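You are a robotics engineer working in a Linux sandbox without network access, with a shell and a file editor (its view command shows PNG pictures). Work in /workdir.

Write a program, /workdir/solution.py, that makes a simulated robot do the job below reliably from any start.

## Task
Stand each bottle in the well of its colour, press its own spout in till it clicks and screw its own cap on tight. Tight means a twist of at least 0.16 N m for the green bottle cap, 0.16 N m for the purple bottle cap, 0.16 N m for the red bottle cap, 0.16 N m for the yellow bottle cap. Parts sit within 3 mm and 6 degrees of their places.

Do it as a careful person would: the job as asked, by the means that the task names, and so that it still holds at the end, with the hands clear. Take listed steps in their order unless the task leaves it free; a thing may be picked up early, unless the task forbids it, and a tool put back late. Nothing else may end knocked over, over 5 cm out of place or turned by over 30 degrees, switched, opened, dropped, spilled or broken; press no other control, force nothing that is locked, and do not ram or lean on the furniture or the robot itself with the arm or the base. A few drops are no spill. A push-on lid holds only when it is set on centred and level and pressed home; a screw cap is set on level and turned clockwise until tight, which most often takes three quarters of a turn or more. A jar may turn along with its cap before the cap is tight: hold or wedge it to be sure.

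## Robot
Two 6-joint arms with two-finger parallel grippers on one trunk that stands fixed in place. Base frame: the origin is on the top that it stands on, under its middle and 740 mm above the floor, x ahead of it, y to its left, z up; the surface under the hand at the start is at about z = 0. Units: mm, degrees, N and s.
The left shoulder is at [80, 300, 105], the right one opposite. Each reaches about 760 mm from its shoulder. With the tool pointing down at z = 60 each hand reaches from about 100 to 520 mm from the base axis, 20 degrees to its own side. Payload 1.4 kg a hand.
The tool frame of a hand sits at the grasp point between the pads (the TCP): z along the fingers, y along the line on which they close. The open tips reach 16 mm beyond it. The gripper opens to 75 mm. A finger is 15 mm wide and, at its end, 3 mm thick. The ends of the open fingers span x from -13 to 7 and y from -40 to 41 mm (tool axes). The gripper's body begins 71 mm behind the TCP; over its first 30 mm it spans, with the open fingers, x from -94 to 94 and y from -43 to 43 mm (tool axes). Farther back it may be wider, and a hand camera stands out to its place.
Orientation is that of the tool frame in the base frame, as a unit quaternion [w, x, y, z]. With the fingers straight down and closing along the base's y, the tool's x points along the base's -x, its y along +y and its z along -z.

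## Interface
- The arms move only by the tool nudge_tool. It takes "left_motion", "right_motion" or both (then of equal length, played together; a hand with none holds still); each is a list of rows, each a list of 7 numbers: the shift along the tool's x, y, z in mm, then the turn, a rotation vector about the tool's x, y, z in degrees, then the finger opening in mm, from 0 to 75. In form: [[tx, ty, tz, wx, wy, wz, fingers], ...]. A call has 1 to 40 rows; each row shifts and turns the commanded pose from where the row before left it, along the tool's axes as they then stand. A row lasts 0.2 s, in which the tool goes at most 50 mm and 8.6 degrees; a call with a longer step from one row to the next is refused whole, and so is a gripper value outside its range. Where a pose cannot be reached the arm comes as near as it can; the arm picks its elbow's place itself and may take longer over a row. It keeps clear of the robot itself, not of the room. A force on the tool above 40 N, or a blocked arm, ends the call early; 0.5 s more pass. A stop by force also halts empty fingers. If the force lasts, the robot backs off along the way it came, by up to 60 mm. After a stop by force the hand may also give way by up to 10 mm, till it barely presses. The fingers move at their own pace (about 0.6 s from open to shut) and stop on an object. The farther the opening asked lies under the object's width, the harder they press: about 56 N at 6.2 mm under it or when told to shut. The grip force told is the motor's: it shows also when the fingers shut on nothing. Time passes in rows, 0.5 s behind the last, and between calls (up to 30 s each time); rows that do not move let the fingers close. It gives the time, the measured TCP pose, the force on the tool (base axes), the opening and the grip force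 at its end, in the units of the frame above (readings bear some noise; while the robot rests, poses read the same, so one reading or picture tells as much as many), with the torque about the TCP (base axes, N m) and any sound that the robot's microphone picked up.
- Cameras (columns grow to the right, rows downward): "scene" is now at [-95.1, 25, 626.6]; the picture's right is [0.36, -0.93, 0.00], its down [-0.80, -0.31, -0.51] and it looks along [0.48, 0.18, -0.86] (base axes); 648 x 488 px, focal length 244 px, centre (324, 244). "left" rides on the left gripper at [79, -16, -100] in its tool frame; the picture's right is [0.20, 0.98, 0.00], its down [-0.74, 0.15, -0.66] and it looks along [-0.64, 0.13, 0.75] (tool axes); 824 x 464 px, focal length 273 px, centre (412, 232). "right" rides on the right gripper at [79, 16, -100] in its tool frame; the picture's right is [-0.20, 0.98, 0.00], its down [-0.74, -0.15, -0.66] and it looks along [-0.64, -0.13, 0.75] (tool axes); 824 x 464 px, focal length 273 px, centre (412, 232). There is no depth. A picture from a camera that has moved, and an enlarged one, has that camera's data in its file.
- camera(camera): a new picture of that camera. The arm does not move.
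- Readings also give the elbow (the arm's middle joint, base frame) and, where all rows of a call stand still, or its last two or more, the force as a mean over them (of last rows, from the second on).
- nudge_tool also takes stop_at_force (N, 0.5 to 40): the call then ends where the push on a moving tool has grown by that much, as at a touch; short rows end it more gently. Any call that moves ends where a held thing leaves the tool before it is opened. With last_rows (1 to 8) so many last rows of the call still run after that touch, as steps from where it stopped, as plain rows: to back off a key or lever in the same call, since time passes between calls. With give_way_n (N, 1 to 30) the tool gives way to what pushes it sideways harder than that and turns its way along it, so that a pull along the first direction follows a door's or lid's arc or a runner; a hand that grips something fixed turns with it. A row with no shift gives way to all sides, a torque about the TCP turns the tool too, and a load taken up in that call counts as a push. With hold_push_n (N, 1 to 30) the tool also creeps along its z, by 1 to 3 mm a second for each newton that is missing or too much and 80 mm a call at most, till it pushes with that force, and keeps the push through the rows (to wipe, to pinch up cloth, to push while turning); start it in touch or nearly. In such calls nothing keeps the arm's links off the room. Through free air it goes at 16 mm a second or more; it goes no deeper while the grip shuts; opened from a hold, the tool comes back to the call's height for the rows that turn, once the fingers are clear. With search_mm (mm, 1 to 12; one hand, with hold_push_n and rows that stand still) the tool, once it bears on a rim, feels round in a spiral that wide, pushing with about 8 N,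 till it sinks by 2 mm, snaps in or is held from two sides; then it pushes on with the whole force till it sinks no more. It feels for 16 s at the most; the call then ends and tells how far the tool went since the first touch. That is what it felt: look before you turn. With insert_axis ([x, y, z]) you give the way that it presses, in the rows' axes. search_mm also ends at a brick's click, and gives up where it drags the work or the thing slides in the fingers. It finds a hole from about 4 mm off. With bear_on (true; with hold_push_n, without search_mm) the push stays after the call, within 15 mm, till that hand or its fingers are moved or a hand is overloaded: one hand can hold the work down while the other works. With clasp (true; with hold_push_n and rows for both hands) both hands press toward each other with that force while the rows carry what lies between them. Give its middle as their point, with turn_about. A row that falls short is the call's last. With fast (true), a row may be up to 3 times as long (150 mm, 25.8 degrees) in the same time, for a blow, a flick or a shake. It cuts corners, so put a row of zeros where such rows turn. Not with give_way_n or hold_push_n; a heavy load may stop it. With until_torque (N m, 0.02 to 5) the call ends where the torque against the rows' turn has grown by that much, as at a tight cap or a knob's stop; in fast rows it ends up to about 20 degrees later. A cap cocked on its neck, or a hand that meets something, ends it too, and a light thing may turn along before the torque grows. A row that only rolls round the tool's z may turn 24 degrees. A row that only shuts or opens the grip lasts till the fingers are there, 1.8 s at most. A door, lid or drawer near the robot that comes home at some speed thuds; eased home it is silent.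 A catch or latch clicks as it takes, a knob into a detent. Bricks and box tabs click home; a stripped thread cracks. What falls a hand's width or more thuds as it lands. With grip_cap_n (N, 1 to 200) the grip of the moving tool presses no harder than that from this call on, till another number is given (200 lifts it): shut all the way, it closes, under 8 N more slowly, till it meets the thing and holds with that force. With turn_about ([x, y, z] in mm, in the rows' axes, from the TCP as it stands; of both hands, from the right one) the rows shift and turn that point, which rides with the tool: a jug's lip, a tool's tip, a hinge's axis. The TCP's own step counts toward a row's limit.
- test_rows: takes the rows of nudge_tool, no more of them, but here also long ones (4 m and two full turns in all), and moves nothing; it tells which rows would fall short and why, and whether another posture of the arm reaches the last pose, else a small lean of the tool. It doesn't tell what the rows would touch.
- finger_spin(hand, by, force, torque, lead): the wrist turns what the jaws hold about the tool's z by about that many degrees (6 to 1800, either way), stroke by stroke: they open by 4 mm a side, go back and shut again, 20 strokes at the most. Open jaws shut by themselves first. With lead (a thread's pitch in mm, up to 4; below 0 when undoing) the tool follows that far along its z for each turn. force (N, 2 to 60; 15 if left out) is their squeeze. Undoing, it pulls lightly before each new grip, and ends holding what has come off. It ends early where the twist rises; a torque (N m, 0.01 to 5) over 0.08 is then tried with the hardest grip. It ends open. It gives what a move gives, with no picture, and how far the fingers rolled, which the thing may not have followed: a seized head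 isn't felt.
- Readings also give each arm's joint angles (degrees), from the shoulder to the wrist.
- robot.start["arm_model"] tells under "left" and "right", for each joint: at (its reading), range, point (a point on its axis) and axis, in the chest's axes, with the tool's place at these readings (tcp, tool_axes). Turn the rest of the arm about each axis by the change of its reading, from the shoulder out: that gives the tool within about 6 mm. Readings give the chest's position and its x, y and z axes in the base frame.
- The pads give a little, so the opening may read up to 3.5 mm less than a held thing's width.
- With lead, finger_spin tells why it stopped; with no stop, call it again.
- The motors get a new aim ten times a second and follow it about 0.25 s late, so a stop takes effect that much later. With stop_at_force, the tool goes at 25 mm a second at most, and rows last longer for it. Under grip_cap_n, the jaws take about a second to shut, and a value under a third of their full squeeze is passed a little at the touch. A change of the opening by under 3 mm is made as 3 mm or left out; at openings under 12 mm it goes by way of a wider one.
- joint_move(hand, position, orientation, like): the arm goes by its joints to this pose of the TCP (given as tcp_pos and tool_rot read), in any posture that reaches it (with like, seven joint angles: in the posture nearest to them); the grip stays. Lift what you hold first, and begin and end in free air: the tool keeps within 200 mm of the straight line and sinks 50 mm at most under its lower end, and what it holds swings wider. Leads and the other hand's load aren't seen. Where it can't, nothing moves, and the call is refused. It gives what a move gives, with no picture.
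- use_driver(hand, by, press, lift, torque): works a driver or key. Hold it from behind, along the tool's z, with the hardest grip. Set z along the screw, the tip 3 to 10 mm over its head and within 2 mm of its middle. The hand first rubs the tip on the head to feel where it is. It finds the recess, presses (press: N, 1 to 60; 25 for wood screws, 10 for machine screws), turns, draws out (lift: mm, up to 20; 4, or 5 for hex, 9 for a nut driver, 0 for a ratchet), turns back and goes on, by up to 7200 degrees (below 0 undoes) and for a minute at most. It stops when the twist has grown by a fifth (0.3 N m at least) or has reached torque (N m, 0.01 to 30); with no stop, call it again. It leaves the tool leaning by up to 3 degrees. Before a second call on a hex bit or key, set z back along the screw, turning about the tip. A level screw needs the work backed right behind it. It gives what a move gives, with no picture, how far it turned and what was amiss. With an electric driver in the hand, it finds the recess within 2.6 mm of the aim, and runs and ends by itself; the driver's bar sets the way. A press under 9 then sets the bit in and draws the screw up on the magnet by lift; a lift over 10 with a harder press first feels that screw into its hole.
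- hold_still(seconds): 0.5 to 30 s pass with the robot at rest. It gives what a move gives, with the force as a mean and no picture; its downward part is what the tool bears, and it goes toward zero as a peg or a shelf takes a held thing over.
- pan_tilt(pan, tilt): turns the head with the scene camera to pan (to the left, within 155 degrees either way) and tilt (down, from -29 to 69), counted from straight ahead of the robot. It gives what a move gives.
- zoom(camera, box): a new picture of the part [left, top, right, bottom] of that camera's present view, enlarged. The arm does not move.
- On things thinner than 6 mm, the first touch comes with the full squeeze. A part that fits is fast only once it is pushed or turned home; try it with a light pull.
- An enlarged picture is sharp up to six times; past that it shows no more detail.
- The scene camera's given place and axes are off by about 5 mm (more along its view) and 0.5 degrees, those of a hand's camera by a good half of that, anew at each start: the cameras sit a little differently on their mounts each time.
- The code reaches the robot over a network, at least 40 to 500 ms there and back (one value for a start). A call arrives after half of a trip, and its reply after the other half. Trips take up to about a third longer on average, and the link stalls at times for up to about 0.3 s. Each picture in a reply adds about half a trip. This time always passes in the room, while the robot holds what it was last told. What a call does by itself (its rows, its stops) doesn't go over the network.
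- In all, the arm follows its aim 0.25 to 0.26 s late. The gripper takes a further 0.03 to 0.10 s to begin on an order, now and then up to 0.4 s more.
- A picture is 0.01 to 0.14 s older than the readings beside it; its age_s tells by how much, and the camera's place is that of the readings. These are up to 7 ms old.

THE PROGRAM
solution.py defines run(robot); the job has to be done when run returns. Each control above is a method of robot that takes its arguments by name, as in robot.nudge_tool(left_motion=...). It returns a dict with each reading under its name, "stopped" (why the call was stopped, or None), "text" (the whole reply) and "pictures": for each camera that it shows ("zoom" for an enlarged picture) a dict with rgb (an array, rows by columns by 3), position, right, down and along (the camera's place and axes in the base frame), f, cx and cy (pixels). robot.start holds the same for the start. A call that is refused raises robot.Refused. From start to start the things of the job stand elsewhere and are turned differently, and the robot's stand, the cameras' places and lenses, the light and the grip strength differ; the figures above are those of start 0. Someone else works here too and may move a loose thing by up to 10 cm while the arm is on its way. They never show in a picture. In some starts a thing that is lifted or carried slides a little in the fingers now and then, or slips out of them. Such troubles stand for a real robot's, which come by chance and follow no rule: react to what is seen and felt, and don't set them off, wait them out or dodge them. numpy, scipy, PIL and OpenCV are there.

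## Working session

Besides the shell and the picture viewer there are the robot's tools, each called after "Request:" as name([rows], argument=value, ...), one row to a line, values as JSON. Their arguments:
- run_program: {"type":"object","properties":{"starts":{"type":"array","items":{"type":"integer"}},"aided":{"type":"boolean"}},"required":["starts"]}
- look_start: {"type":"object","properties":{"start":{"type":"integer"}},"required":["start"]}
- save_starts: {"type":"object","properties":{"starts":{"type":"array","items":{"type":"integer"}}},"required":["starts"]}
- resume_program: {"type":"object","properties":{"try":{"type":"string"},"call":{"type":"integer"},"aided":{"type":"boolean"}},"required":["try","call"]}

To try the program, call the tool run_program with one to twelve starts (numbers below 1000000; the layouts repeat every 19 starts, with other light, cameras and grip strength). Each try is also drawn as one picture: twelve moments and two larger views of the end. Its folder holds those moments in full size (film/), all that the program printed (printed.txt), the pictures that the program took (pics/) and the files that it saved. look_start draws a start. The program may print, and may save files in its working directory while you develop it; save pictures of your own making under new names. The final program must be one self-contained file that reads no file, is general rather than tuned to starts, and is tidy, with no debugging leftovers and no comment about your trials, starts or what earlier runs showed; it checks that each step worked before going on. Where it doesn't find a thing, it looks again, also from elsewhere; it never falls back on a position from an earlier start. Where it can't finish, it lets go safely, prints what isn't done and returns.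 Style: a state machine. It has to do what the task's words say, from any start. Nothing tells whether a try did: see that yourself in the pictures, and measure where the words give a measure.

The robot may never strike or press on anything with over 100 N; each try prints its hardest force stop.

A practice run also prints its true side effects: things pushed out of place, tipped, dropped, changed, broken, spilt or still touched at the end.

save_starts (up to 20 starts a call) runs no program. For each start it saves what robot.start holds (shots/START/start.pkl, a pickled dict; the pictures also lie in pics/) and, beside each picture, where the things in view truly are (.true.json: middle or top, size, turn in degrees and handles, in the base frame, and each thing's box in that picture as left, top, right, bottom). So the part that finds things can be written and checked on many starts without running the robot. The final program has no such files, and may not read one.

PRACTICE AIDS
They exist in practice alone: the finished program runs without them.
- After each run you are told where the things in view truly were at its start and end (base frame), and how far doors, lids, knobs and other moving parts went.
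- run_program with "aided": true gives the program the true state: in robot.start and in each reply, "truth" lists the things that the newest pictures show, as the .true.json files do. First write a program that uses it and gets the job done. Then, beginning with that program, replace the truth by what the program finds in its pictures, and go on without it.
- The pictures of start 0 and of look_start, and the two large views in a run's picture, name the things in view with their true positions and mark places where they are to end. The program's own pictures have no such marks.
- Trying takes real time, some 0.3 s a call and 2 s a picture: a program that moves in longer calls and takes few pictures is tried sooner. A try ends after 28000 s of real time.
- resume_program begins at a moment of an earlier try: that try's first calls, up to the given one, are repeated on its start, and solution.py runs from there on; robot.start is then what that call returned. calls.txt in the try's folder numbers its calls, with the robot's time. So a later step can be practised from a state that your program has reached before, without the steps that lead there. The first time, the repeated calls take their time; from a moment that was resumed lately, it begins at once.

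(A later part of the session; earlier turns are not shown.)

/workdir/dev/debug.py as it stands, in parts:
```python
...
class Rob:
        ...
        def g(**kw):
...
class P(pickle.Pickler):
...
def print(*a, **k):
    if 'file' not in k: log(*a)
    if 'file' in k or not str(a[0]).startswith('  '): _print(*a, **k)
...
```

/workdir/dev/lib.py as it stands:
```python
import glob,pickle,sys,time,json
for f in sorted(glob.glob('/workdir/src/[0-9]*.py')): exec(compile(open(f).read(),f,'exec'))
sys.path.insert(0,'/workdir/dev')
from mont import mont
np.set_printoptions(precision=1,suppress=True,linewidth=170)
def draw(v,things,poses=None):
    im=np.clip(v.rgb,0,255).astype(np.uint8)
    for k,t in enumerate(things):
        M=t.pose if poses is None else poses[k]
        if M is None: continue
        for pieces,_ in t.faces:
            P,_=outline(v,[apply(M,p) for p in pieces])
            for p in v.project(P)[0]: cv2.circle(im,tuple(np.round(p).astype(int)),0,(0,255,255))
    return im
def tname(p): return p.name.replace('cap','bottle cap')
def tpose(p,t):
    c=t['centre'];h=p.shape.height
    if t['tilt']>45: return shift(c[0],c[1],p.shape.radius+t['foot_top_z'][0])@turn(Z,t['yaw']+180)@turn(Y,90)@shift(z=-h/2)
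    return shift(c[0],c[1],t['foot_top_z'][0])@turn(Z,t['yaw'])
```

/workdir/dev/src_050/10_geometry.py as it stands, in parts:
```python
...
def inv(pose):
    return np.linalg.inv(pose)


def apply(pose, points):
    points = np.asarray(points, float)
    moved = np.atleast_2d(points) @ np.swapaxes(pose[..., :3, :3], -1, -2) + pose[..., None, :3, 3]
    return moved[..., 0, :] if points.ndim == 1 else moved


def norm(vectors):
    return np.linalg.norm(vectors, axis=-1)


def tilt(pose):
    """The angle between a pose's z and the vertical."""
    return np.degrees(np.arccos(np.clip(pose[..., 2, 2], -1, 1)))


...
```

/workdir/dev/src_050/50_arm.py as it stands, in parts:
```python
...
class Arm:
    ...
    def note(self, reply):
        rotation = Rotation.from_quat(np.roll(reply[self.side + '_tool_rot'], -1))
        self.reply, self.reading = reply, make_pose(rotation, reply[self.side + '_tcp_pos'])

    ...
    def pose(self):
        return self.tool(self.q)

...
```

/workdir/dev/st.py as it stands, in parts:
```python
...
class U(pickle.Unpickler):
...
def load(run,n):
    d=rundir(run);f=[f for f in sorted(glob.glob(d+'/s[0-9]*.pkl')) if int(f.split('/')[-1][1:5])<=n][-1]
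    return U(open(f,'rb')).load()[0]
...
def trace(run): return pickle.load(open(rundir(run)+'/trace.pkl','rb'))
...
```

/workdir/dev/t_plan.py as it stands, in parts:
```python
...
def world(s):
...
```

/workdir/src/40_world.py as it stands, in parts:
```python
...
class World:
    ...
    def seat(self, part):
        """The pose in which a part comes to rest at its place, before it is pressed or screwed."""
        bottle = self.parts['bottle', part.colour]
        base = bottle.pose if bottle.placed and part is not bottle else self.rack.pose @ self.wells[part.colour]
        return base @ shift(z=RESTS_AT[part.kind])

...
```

```bash
cd /workdir; grep -n -B9 -A22 "was stopped" runs/074_start203/log.txt | grep -v "\] fit" | cut -c1-190; echo; grep -E "twist|step|inspect yellow|== screw" runs/074_start204/log.txt | awk '/== screw/{b=""} {b=b"\n"$0} /inspect yellow cap/{p=b} END{print p}' | tail -14 | cut -c1-100
```

```text
411-[738]   step 15 0.21
412-[739]   step 20 0.02
413-[740]   step 25 0.2
414-[741]   step 30 0.17
415-[742]   step 35 0.1
416-[743]   step 40 -0.0
417-[744]   step 45 0.08
418-[745]   step 50 -0.04
419-[746] STOP stopped in row 5 (left hand): the held thing left the tool; the commanded pose is now the measured one []
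420:[746] screw: the turning of the purple cap was stopped
421-[746] == recover t=1244 cpu=57
423-[749] == choose t=0 cpu=57
425-[752] == screw t=0 cpu=57
429-[755]   inspect purple cap 1.0 0.0 0.68 -0.3
430-[762] STOP stopped in row 4 (left hand): the torque grew by the amount asked; the commanded pose is now the measured one []
431-[762]   twist 120 4 0.05 31.0 True
432-[766]   step 5 0.3
433-[766]   twist 240 4 0.05 30.7 True
436-[769]   inspect purple cap 1.0 0.0 0.69 -0.5
437-[769] == choose t=0 cpu=58
439-[772] == approach red cap right  cost 3.1 w32 o46.0 pitch 60 t=0 cpu=58
442-[778] == grasp red cap right  cost 3.2 w32 o46.0 pitch 60 t=0 cpu=59

[904]   twist 240 119 0.08 31.0 False
[908]   twist 360 119 0.09 31.0 False
[912]   twist 480 119 0.04 30.9 False
[916]   twist 600 119 0.08 30.7 False
[920]   twist 720 119 0.03 30.6 False
[924]   twist 840 119 0.04 30.6 False
[928]   twist 960 119 0.05 30.6 False
[932]   twist 1080 119 0.18 30.6 True
[936]   step 5 0.16
[937]   step 10 0.2
[938]   step 15 0.22
[939]   step 20 0.58
[939]   twist 1200 17 0.18 30.6 True
[942]   inspect yellow cap 1.0 0.0 0.69 -0.2
```

View /workdir/runs/074_start204/film.png

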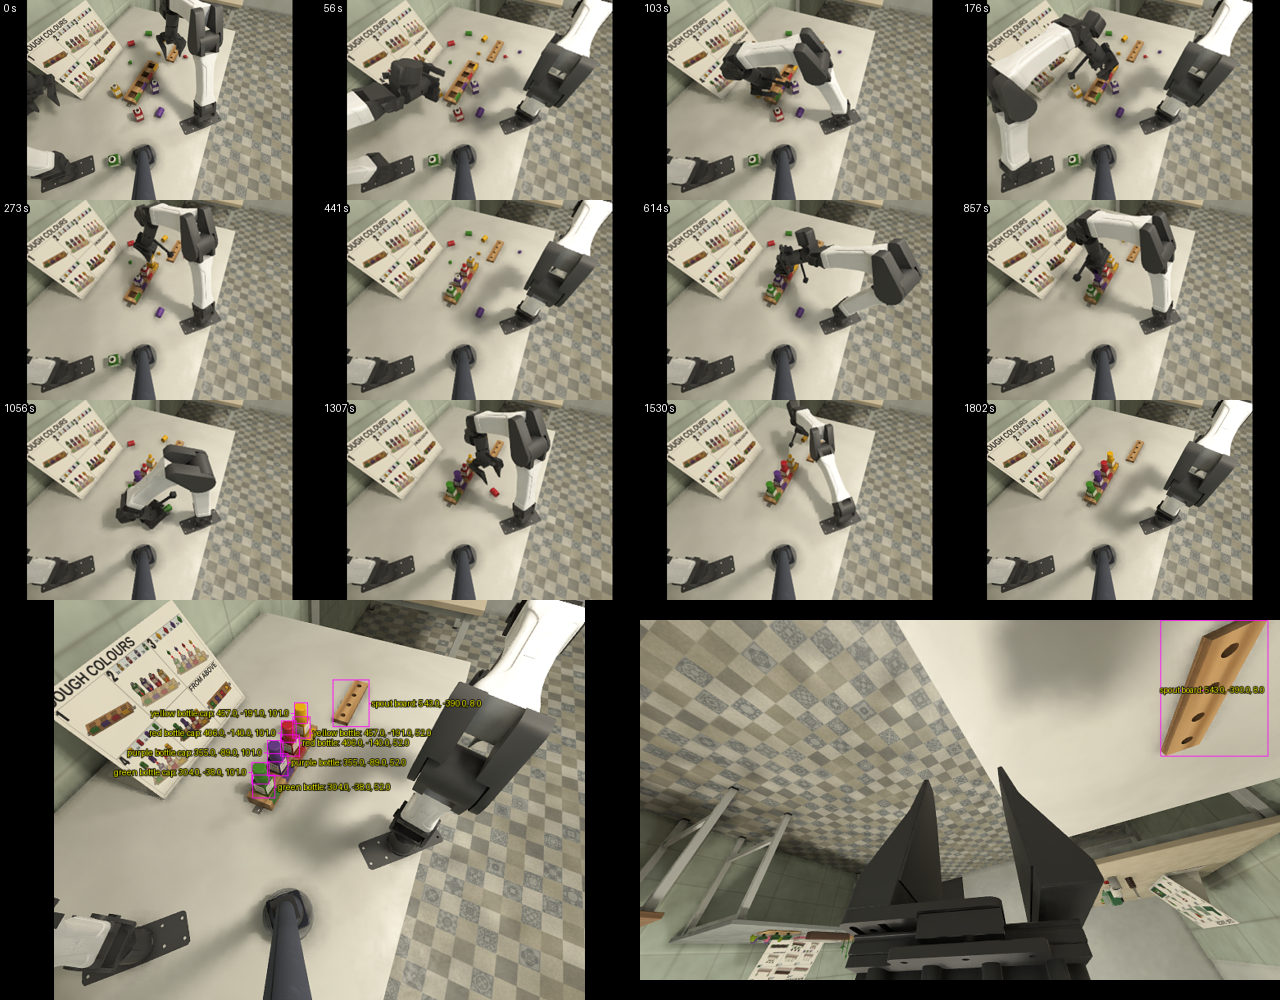

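```bash
cd /workdir && grep -v "\] fit" runs/074_start203/log.txt | awk -F'[][]' '$2>=680 && $2<=738' | cut -c1-120; cat > /tmp/a.py <<'E'
exec(open('dev/st.py').read())
j=load('074_start203',700);cap=j.part;print(cap.name,cap.pose[:3,3])
for n,h,kw,r in trace('074_start203'):
    if 728<=n<=747:
        a=j.arms[h=='right'];a.note(r);c=apply(inv(a.pose),cap.pose[:3,3]+[0,0,22])
        print(n,'cap in tool',c,'tilt %.0f'%tilt(a.pose),'w',r[h+'_grip_width'],r[h+'_finger_force'],'F',r.get(h+'_mean force'),'M',r[h+'_moment'],r.get('heard') or '')
E
python /tmp/a.py
```

```text
[681]   in 0 22.844044182662785 [ 0.4 -0.  19.5] [0.9, 2.3, 0.3]
[682]   in 0 7.539760586060638 [0.9 0.1 8.3] [0.1, 1.9, -0.1]
[683]   in 0 -3.7117513852908957 [ 0.8  0.6 -0.2] [1.4, 1.9, 1.5]
[684]   home [ 0.8  0.8 -0.4] [1.3, 2.4, 3.3]
[688]   inspect purple cap 1.0 0.0 0.79 8.8
[688] == screw t=0 cpu=56
[693]   inspect purple cap 0.97 0.0 0.84 8.7
[700]   twist 120 120 0.03 30.4 False
[704]   twist 240 120 0.05 30.4 False
[708]   twist 360 120 0.05 30.4 False
[712]   twist 480 120 0.07 30.4 False
[716]   twist 600 120 -0.01 30.4 False
[720]   twist 720 120 0.03 30.4 False
[724]   twist 840 120 0.07 30.4 False
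[728]   twist 960 120 0.05 30.4 False
[732]   twist 1080 119 0.18 30.4 True
[736]   step 5 0.11
[737]   step 10 0.21
[738]   step 15 0.21
purple cap [475.3 211.3  87.9]
728 cap in tool [ 5.9 -2.5  4.1] tilt 154 w 30.4 31.0 F [-0.23, -1.31, 1.48] M [0.01, 0.03, 0.05] 
729 cap in tool [ 5.4 -4.7  4.4] tilt 154 w 44.6 0.0 F [0.63, -0.88, 0.75] M [-0.06, 0.1, 0.06] 
730 cap in tool [8.9 2.4 4.3] tilt 155 w 44.6 0.1 F [-3.07, 1.11, -1.2] M [-0.02, -0.02, -0.02] 
731 cap in tool [9.6 2.3 4.4] tilt 155 w 30.7 25.7 F [0.37, 0.11, 0.68] M [0.02, 0.05, -0.04] 
732 cap in tool [ 6.9 -2.6  4.3] tilt 154 w 30.4 31.0 F [-2.27, -1.84, 0.07] M [0.04, -0.02, 0.19] 
733 cap in tool [ 3.2 -6.8  5.7] tilt 154 w 44.6 0.0 F [-0.93, -0.64, 0.15] M [-0.03, 0.03, 0.05] 
734 cap in tool [8.6 2.4 4.3] tilt 155 w 44.6 0.0 F [-3.26, 1.34, -1.1] M [-0.01, 0.01, -0.03] 
735 cap in tool [8.9 2.3 4.1] tilt 155 w 30.7 25.5 F [0.85, -0.2, 0.89] M [-0.03, 0.0, 0.01] 
736 cap in tool [9.2 1.3 3.8] tilt 155 w 30.7 25.5 F [2.05, -1.02, 2.15] M [-0.02, -0.02, 0.17] 
737 cap in tool [9.6 0.4 3.6] tilt 154 w 30.7 31.4 F [-1.15, -0.44, 1.56] M [-0.05, -0.13, 0.26] 
738 cap in tool [ 9.6 -0.3  3.6] tilt 154 w 30.7 31.2 F [2.52, -1.67, 2.68] M [-0.02, -0.05, 0.28] 
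739 cap in tool [11.1 -0.4  2.6] tilt 154 w 30.0 28.0 F [2.45, -1.37, 2.16] M [0.0, 0.02, 0.09] 
740 cap in tool [11.7 -0.6  2.4] tilt 154 w 29.7 27.0 F [3.09, -1.56, 2.35] M [0.01, 0.02, 0.28] 
741 cap in tool [12.7 -1.   2. ] tilt 154 w 29.7 27.3 F [2.04, -1.15, 1.96] M [0.07, 0.02, 0.24] 
742 cap in tool [13.7 -0.7  1.6] tilt 154 w 29.4 30.8 F [2.88, -1.59, 1.75] M [0.01, 0.0, 0.18] 
743 cap in tool [14.9 -1.3  0.9] tilt 153 w 28.4 25.5 F [0.38, -0.82, 0.33] M [0.0, -0.03, 0.06] 
744 cap in tool [16.1 -1.7  0.6] tilt 153 w 28.1 29.3 F [1.37, -1.2, 0.56] M [0.03, 0.03, 0.15] 
745 cap in tool [15.9 -2.9  1.2] tilt 153 w 26.7 29.0 F [3.47, -1.62, 2.16] M [-0.03, 0.04, 0.04] 
746 cap in tool [24.8 -2.4  1.1] tilt 151 w 0.0 40.9 F [1.41, -0.69, 0.74] M [-0.05, -0.05, 0.0] 
747 cap in tool [22.4 -3.   1.7] tilt 151 w 43.6 0.0 F [0.79, 0.05, 0.16] M [-0.02, -0.01, 0.02] 
```

```bash
cd /workdir && cat > dev/capoff.py <<'E'
exec(open('dev/st.py').read())
ALL=[]
for d in sorted(sum((glob.glob(f'runs/{p}*') for p in sys.argv[1:]),[])):
    run=d[5:];T=trace(run);S=sorted(glob.glob(d+'/s[0-9]*.pkl'));out=[]
    for f in S:
        if not f.endswith('_screw.pkl'): continue
        n0=int(f.split('/')[-1][1:5]);nxt=[g for g in S if int(g.split('/')[-1][1:5])>n0][0];n1=int(nxt.split('/')[-1][1:5])
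        j=U(open(nxt,'rb')).load()[0];cap=j.part;c=j.world.seat(cap)[:3,3]+[0,0,20];offs=[];last=[]
        for n,h,kw,r in T:
            if n0<n<=n1 and kw.get('grip_cap_n')==30:
                a=j.arms[h=='right'];a.note(r);P=a.pose;xh=P[:3,0]*[1,1,0];xh/=norm(xh)
                offs.append((c-apply(P,[1,0,4.]))@xh);w=r[h+'_grip_width']
        if offs: out.append(f'{cap.colour[0]}{h[0]} {offs[0]:.0f},{np.median(offs[1:] or [0]):.0f},{offs[-1]:.0f}');ALL.append(offs[-1])
    print(run,' | '.join(out))
print(np.percentile(ALL,[0,10,50,90,100]))
E
python dev/capoff.py 074
```

```text
074_start199 rl 1,1,0 | gl -0,-0,-1 | yl 0,1,3 | pl -1,-1,-1
074_start200 rl -0,-0,-0 | yl 1,2,-0 | gl -1,1,1 | pl -1,1,0
074_start201 rl -0,-2,-2 | gl -0,-0,-0 | yl -0,-0,-2 | pl -1,1,1
074_start202 yl -1,-2,-1 | rl 0,0,0 | pl -0,-1,-0 | gl -2,0,1
074_start203 gl 1,-2,-5 | pl 1,5,7 | pl 0,0,0 | rl 1,1,-0 | yl -1,-0,-0
074_start204 pr 0,-0,3 | gr 0,1,0 | rr -2,-1,-3 | yr -1,-1,-2
074_start205 pl -1,0,-0 | rl 1,1,0 | yl 0,-0,1 | gl 0,2,2
074_start207 rl 1,0,1 | pl -1,-0,-0 | yl 0,2,-0 | gl 0,1,1
074_start208 pl -0,-0,1 | gl 0,0,1 | yl 0,-0,-0 | rl -0,1,2
074_start209 yl 0,-1,-1 | pl 0,-2,-5 | rl -2,-2,4 | gl 1,2,3
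074_start210 gl 1,1,-0 | rl -1,1,2 | yl -0,0,1 | pl -1,-1,-0
074_start225 pl -1,-2,1 | gl -1,-2,-2 | yl 0,-1,0 | rl -1,0,3
[-5.1 -1.7  0.1  2.7  7.5]
```

```bash
cd /workdir && ls && cat build.py && wc -l src/* && grep -n "def screw" -A95 src/70_job.py
```

```text
build.py
data
dev
pics
runs
shots
solution.py
src
start0
v
"""build.py final | build.py [--stop EXPR] [--resume RUN CALL] [--first STATE] [--extra FILE] [--quiet]"""
import sys,glob,base64,zlib,json,argparse
ap=argparse.ArgumentParser();ap.add_argument('mode',nargs='?');ap.add_argument('--stop',default='False');ap.add_argument('--resume',nargs=2);ap.add_argument('--first');ap.add_argument('--extra');ap.add_argument('--quiet',action='store_true');a=ap.parse_args()
s=''.join(open(f).read() for f in sorted(glob.glob('/workdir/src/[0-9]*.py')))
if a.mode=='final': s=''.join(l for l in s.splitlines(True) if not l.lstrip().startswith("print('  "))
else:
    R=C=None
    if a.resume:
        d=glob.glob(f'/workdir/runs/{a.resume[0]}*')[0];f=sorted(glob.glob(f'{d}/s{int(a.resume[1]):04d}_*.pkl'));print(f);f=([g for g in f if a.first and a.first in g] or f)[0];R=base64.b64encode(zlib.compress(open(f,'rb').read())).decode()
        st=d.split('start')[-1]
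        d0=[x for x in sorted(glob.glob(f'/workdir/runs/*_start{st}')) if glob.glob(x+'/pics/000_scene.json')][0]
        C={k:((488,648,3) if k=='scene' else (464,824,3),json.load(open(f'{d0}/pics/000_{k}.json'))['f']) for k in('scene','left','right')}
    s+=open('/workdir/dev/debug.py').read()+f'\nDEBUG={not a.quiet}\nRESUME={R!r}\nCAMS={C!r}\nFIRST={a.first!r}\nSTOP=lambda job,state:({a.stop})\n'
    if a.extra: s+=open(a.extra).read()
open('/workdir/solution.py','w').write(s);compile(s,'s','exec')
   109 src/10_geometry.py
   145 src/20_things.py
   321 src/30_vision.py
   235 src/40_world.py
   248 src/50_arm.py
   474 src/60_planner.py
   550 src/70_job.py
  2082 total
471:    def screw(self):
472-        """Turns the cap in strokes; once it feels snug, in small steps until the twist shows it tight."""
473-        tool = self.come_over(self.planner.screwing(self.part))
474-        arm, cap, stroke = self.move.arm, self.part, self.move.stroke
475-        arm.slide(tool)
476-        arm.settle(tool, 1, 3)
477-        on_cap, bias, twists = inv(cap.pose) @ tool, arm.bias, [0.05]
478-
479-        def angle_now():
480-            return np.degrees(np.arctan2(*(inv(cap.pose) @ arm.pose @ inv(on_cap))[X, [Y, X]]))
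481-
482-        def swing(end, sink, opening, **options):
483-            start = (angle_now() + 90) % 360 - 90
484-            angles = np.concatenate([np.linspace(start, end, int(abs(end - start) / 7) + 2), [end] * 3])
485-            tools = cap.pose @ turn(Z, -angles) @ shift(z=-sink) @ on_cap
486-            return arm.command(arm.joints(tools) + bias, opening, **options)
487-
488-        snug, twist_felt, turned = False, 0.0, 0
489-        while turned < 1800 and twist_felt < TIGHT:
490-            sink = min(PITCH * turned / 360, RESTS_AT['cap'] - ENDS_AT['cap'] - 2)
491-            swing(0, sink, self.move.opening)
492-            arm.grip(0, grip_cap_n=SCREW_GRIP)
493-            if arm.width < self.move.hold.width - 5:
494-                cap.forget()
495-                raise Trouble(f'the fingers missed the {cap.name}')
496-            loose = np.clip(np.median(twists), 0.03, 0.1)
497-            for angle in range(5, min(stroke, 60) + 1, 5) if snug else ():
498-                if not swing(angle, sink + 3, 0):
499-                    raise Trouble(f'the turning of the {cap.name} was stopped')
500-                twist_felt = arm.twist_about(cap.middle) - loose
501-                print('  step', angle, round(twist_felt, 2))
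502-                if twist_felt >= TIGHT:
503-                    break
504-            else:
505-                snug = not swing(stroke, sink + 3, 0, until_torque=0.2)
506-                if not snug:
507-                    twists.append(arm.twist_about(cap.middle))
508-                    snug = twists[-1] - loose > SNUG
509-            turned += stroke
510-            print('  twist', turned, round(angle_now()), round(twists[-1], 2), arm.width, snug)
511-            arm.grip(self.move.opening)
512-        arm.lift()
513-        cap.pose = self.world.seat(cap) @ shift(z=-5)
514-        height = self.inspect(arm, cap)
515-        if twist_felt < TIGHT or height > 3:
516-            raise Trouble(f'the {cap.name} is not home: {height:.0f} mm high, {twist_felt:.2f} N m')
517-        cap.done = True
518-        return self.choose
519-
520-    def recover(self):
521-        """After a step that went wrong: lifts the hand clear. What it still holds is laid down, or else put back."""
522-        if not self.move:
523-            return self.choose
524-        move, arm, part = self.move, self.move.arm, self.move.part
525-        move.troubles += 1
526-        self.planner.failed.append(move)
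527-        if self.holding() and move.troubles < 3:
528-            if move.troubles == 1:
529-                arm.lift()
530-            else:
531-                move.goal = None
532-            return self.carry
533-        if self.holding() and move.troubles < 5:
534-            self.travel(arm, arm.joints(raised(move.tool, RISES[-1], 0.5)), part if move.troubles == 3 else None)
535-            arm.slide(move.tool)
536-        if part.held is not None:
537-            part.forget()
538-        self.move = None
539-        arm.grip(min(max(arm.width + 8, move.opening), OPEN))
540-        arm.lift()
541-        self.look(arm)
542-        return self.choose
543-
544-    def report(self):
545-        left = [part.name for part in self.world.parts.values() if not part.done]
546-        print('Not done: ' + ', '.join(left) if left else 'All bottles are in their wells, spouts in and caps tight.')
547-
548-
549-def run(robot):
550-    Job(robot).run()
```

```bash
cd /workdir && cat src/50_arm.py
```

```text
# ---------------------------------------------------------------- an arm

LOWEST = np.array([-140, -30, -71, -86.5, -80, -115])           # joint limits, with some reserve
HIGHEST = np.array([140, 112, 80, 86.5, 80, 115])
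STIFFNESS = np.array([80, 80, 80, 10, 10, 10])                  # of the joints, N m / rad
STRETCHED = -60.0                                               # with a straighter elbow the arm is unsteady
FOLDED = np.array([0, -20, 12, 82, 0, 0])
SWINGS = np.array([58, 45, 30, 15, 0])                          # outward, to park a folded arm
OPEN = 75.0
MOUNT_DOUBT = np.diag([4, 4, 4, 0.3, 0.3, 0.3])**2

# How far an arm may truly be from its readings: its stand, its joints' zeros, its hand, three
# sags under its own weight, and what changes from one posture to the next.
ERROR_SPREAD = np.array([12, 12, 4, 0.6, 0.6, 1, 0.5, 1, 1, 3, 3, 3, 3, 3, 3, 1, 1, 1, 0.3, 0.7, 0.4,
                         0.5, 0.5, 0.5, 0.12, 0.12, 0.12])
STAND, ZEROS, HAND, SAG, PASSING = (slice(*ends) for ends in ((0, 6), (6, 12), (12, 18), (18, 21), (21, 27)))


def finger_pieces(width, back=-4.0):
    """The two fingers as convex pieces in the tool's frame, from their tips to z = back."""
    thick, edge = 2.7 + 0.168 * (16 - back), -4.3 - 0.907 * (16 - back)
    corners = np.array([[7, 0, 15.1], [6.1, 0, 16], [6.1, 2.7, 16], [7, 2.7, 15.1], [-4.3, 0, 16], [-4.3, 2.7, 16],
                        [7, 0, back], [7, thick, back], [edge, 0, back], [edge, thick - 1, back]])
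    return [(corners + [0, width / 2, 0]) * [1, side, 1] for side in (1, -1)]


def joint_reserve(q):
    return np.nan_to_num(np.minimum(q - LOWEST, HIGHEST - q).min(-1), nan=-99)


def raised(tools, rise, back):
    """The tool lifted, and by a share of that drawn back."""
    way = np.array([0, 0, 1]) - back * tools[..., :3, Z] * [1, 1, 0]
    return shift(*np.moveaxis(way * np.asarray(rise)[..., None], -1, 0)) @ tools


class Arm:
    """Moves one arm, and learns from its camera where its hand truly is."""

    def __init__(self, robot, side):
        self.robot, self.side = robot, side
        self.sign = 1 if side == 'left' else -1
        self.base = shift(60, 300 * self.sign, 105)
        self.note(robot.start)
        self.aim = self.reading                                 # the commanded pose
        self.aim_known = True
        self.bias = np.zeros(6)                                 # what the joints' aims must lead by
        self.opening, self.heard = OPEN, ''
        self.first_q = self.q
        self.parkings = FOLDED + np.outer(self.sign * SWINGS, np.eye(6)[0])
        self.parking = self.parkings[0]
        picture = robot.start['pictures'][side]
        self.mount = self.given_mount = inv(self.reading) @ camera_pose(picture)
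        self.white = white_of(picture['rgb'])
        self.errors, self.covariance = np.zeros(len(ERROR_SPREAD)), np.diag(ERROR_SPREAD**2)
        self.mount_known = self.calibrated = False
        self.calibrations = 0

    def note(self, reply):
        rotation = Rotation.from_quat(np.roll(reply[self.side + '_tool_rot'], -1))
        self.reply, self.reading = reply, make_pose(rotation, reply[self.side + '_tcp_pos'])

    @property
    def q(self):
        return solve_chain(inv(self.base) @ self.reading)

    @property
    def pose(self):
        return self.tool(self.q)

    @property
    def aimed_q(self):
        return solve_chain(inv(self.base) @ self.aim)

    @property
    def width(self):
        return self.reply[self.side + '_grip_width']

    @property
    def parked(self):
        return np.abs(self.q - self.parking).max() < 5

    def joint_errors(self, q, errors):
        shoulder, pitch, yaw = np.radians([q[..., 1], q[..., 1:4].sum(-1), q[..., 4]])
        sag = np.zeros_like(q)
        sag[..., [1, 3, 4]] = np.stack([np.sin(shoulder), np.cos(pitch) * np.cos(yaw), np.sin(pitch) * np.sin(yaw)], -1)
        return errors[ZEROS] + sag * np.insert(errors[SAG], [0, 1, 3], 0)

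    def frames(self, q, errors=None):
        """The true frames of upper arm, forearm, wrist and tool at these joint readings."""
        errors = self.errors if errors is None else errors
        *links, tool = self.base @ twist(errors[STAND]) @ np.array(chain(q + self.joint_errors(q, errors)))
        return *links, tool @ twist(errors[HAND] + errors[PASSING])

    def tool(self, q, errors=None):
        return self.frames(q, errors)[3]

    def solids(self, q):
        upper, fore, _, tool = self.frames(q)
        return [solid(60, 60, 0, 320, 60, upper), solid(165, 45, -40, 105, 0, fore @ shift(125)),
                solid(105, 65, -270, 18, 0, tool @ shift(-5))]

    def joints(self, pose):
        """The joint readings at which the tool truly has this pose."""
        stand, hand = self.base @ twist(self.errors[STAND]), twist(self.errors[HAND] + self.errors[PASSING])
        q = solve_chain(inv(stand) @ pose @ inv(hand))
        return q - self.joint_errors(q - self.joint_errors(q, self.errors), self.errors)

    def camera_doubt(self, q):
        """How the camera's pose depends on the arm's errors, and its covariance."""
        poses = np.array([self.tool(q, self.errors + step) @ self.mount
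                          for step in np.vstack([0 * self.errors, 0.01 * np.eye(len(self.errors))])])
        slope = untwist(poses[1:] @ inv(poses[0]))
        slope[:, :3] = poses[1:, :3, 3] - poses[0, :3, 3]
        slope = slope.T / 0.01
        return slope, slope @ self.covariance @ slope.T

    def forget_posture(self):
        self.errors[PASSING] = self.covariance[PASSING] = self.covariance[:, PASSING] = 0
        drift = 0.0002 * ERROR_SPREAD**2
        drift[PASSING] = ERROR_SPREAD[PASSING]**2
        self.covariance += np.diag(drift)

    def learn(self, fit):
        """Takes in where a picture showed the camera to be (a Kalman update)."""
        slope, doubt = self.camera_doubt(self.q)
        gain = self.covariance @ slope.T @ inv(doubt)
        self.errors += gain @ fit.step
        self.covariance -= gain @ (doubt - fit.covariance) @ gain.T

    def find_mount(self):
        """Finds how the camera sits on the hand from the fingertips' outline, if that is clear."""
        fingers = Thing('fingers')
        fingers.faces = [(finger_pieces(self.width, -25), DARK)]
        picture = take_picture(self.robot, self.side, self.mount, np.vstack(finger_pieces(self.width, 6)), 7)
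        view = View(picture, self.white, self.mount)
        fits = [Fit(view, [(fingers, np.eye(4), FIXED)], MOUNT_DOUBT, (4, 3, 2, 1, 0.5, 0.5), first)
                for first in np.vstack([np.zeros(6), 4 * np.eye(6)[:3], -4 * np.eye(6)[:3]])]
        best = max(fits, key=lambda fit: fit.agreement[0])
        if best.agreement[0] > 0.6:
            self.mount, self.mount_known = best.camera, True

    def sees(self, q, point):
        """In which of the postures the point is well within the camera's picture."""
        x, y, z = apply(inv(self.tool(q) @ self.mount), point).T
        return (np.abs(x) < 1.3 * z) & (np.abs(y) < 0.7 * z)

    def view(self, points=None, margin=0.0):
        """A picture from the hand, enlarged to the given points and a margin round them."""
        picture = take_picture(self.robot, self.side, self.pose @ self.mount, points, margin)
        self.reading = camera_pose(picture) @ inv(self.given_mount)
        view = View(picture, self.white, self.pose @ self.mount)
        view.wipe(view.labels, [(finger_pieces(self.width, -50), DARK | PLAIN)], self.pose, 1)
        return view

    def command(self, path, openings=None, **options):
        """Sends joint aims, one to a row. Says whether all rows were played."""
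        poses = self.base @ chain(path)[3]
        openings = np.broadcast_to(self.opening if openings is None else openings, len(poses))
        self.opening = float(openings[-1])
        steps = untwist(inv(np.concatenate([[self.aim], poses[:-1]])) @ poses)
        rows = np.column_stack([steps, openings]).tolist()
        for first in range(0, len(rows), 40):
            self.note(self.robot.nudge_tool(**{self.side + '_motion': rows[first:first + 40]}, **options))
            self.heard += self.reply.get('heard') or ''
            if self.reply['stopped'] or any('out of reach' in key for key in self.reply):
                self.aim, self.aim_known = self.reading, False
                return False
        self.aim = poses[-1]
        return True

    def rows_through(self, corners, pace=25.0):
        """Joint aims from the present one through the corners, at most `pace` mm apart."""
        rows = [self.aimed_q]
        for corner in corners:
            poses = chain(np.linspace(rows[-1], corner, 9))[3]
            steps = untwist(inv(poses[:-1]) @ poses[1:])
            count = 8 * max(norm(steps[:, :3]).max() / pace, norm(steps[:, 3:]).max() / 7.5)
            count = max(count, np.abs(corner - rows[-1]).max() / 7.5, 1)
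            rows += list(np.linspace(rows[-1], corner, int(np.ceil(count)) + 1)[1:])
        return np.array(rows[1:])

    def move(self, corners, pace=25.0):
        if joint_reserve(np.array(corners)).min() < -5:
            raise Trouble(f'a pose is out of the {self.side} arm\'s reach')
        if not self.command(self.rows_through(list(corners) + [corners[-1]], pace)):
            raise Trouble(f'the {self.side} arm was stopped: {self.reply["stopped"] or "out of reach"}')

    def follow(self, path, pace=25.0):
        """Travels along a planned way, resting a moment at each corner."""
        self.bias = np.zeros(6)
        self.move(np.repeat(path, 2, 0), pace)
        if not self.aim_known:
            goal = self.base @ chain(path[-1])[3]
            self.note(self.robot.joint_move(
                hand=self.side, position=goal[:3, 3].tolist(),
                orientation=np.roll(Rotation.from_matrix(goal[:3, :3]).as_quat(), 1).tolist()))
            self.aim, self.aim_known = goal, True

    def slide(self, goal, pace=8.0):
        """Moves the tool along a straight line."""
        start = self.tool(self.aimed_q - self.bias)
        step = untwist(inv(start) @ goal)
        if norm(step[:3]) > 90 or norm(step[3:]) > 20:
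            raise Trouble(f'the {self.side} hand is not where it should be')
        shares = np.linspace(0, 1, int(norm(step[:3]) / pace) + 2)[1:]
        self.move(self.joints(np.array([start @ twist(share * step) for share in shares])) + self.bias, 2 * pace)

    def settle(self, goal, tolerance, tries=8):
        """Works the tool onto a pose against the joints' friction, by damped least squares."""
        weights = np.array([1, 1, 1, 3, 3, 3])
        for _ in range(tries):
            miss = untwist(inv(self.pose) @ goal)
            if norm(miss[:3]) < tolerance and norm(miss[3:]) < 0.7:
                break
            slope = weights * untwist(inv(self.pose) @ self.tool(self.q + 0.01 * np.eye(6))) / 0.01
            step = np.linalg.solve(slope @ slope.T + 0.5 * np.eye(6), slope @ (weights * miss))
            self.bias = np.clip(self.bias + 0.6 * step / max(1, np.abs(step).max() / 2), -2.5, 2.5)
            self.move([self.joints(goal) + self.bias])

    def lead_for(self, q, force):
        """How far the joints' aims must lead for the tool to push with this force."""
        moved = self.tool(q + 0.01 * np.eye(6))[:, :3, 3] - self.tool(q)[:3, 3]
        return np.degrees(np.asarray(force) @ (moved.T / np.radians(0.01) / 1000) / STIFFNESS)

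    def twist_about(self, point):
        """The torque that the hand feels about the vertical through a point."""
        lever = (self.pose[:3, 3] - point) / 1000
        return self.reply[self.side + '_moment'][Z] + np.cross(lever, self.reply[self.side + '_mean force'])[Z]

    def relax(self):
        """Takes the aim back to where the hand is, so that it doesn't jump when it lets go."""
        self.bias = np.zeros(6)
        self.move([self.q])

    def lift(self):
        """Goes up from wherever the hand is, or up and back, as far as it can reach."""
        start = max(self.pose, self.tool(self.aimed_q - self.bias), key=lambda pose: pose[Z, 3])
        for rise, back in grid([35, 15], [0, 0.5, 1.5]):
            goal = raised(start, rise, back)
            if joint_reserve(self.joints(goal)) > -1.5:
                return self.slide(goal)

    def grip(self, opening, **options):
        if abs(opening - self.opening) > 2.9 or options:
            self.command([self.aimed_q] * 3, opening, **options)
```

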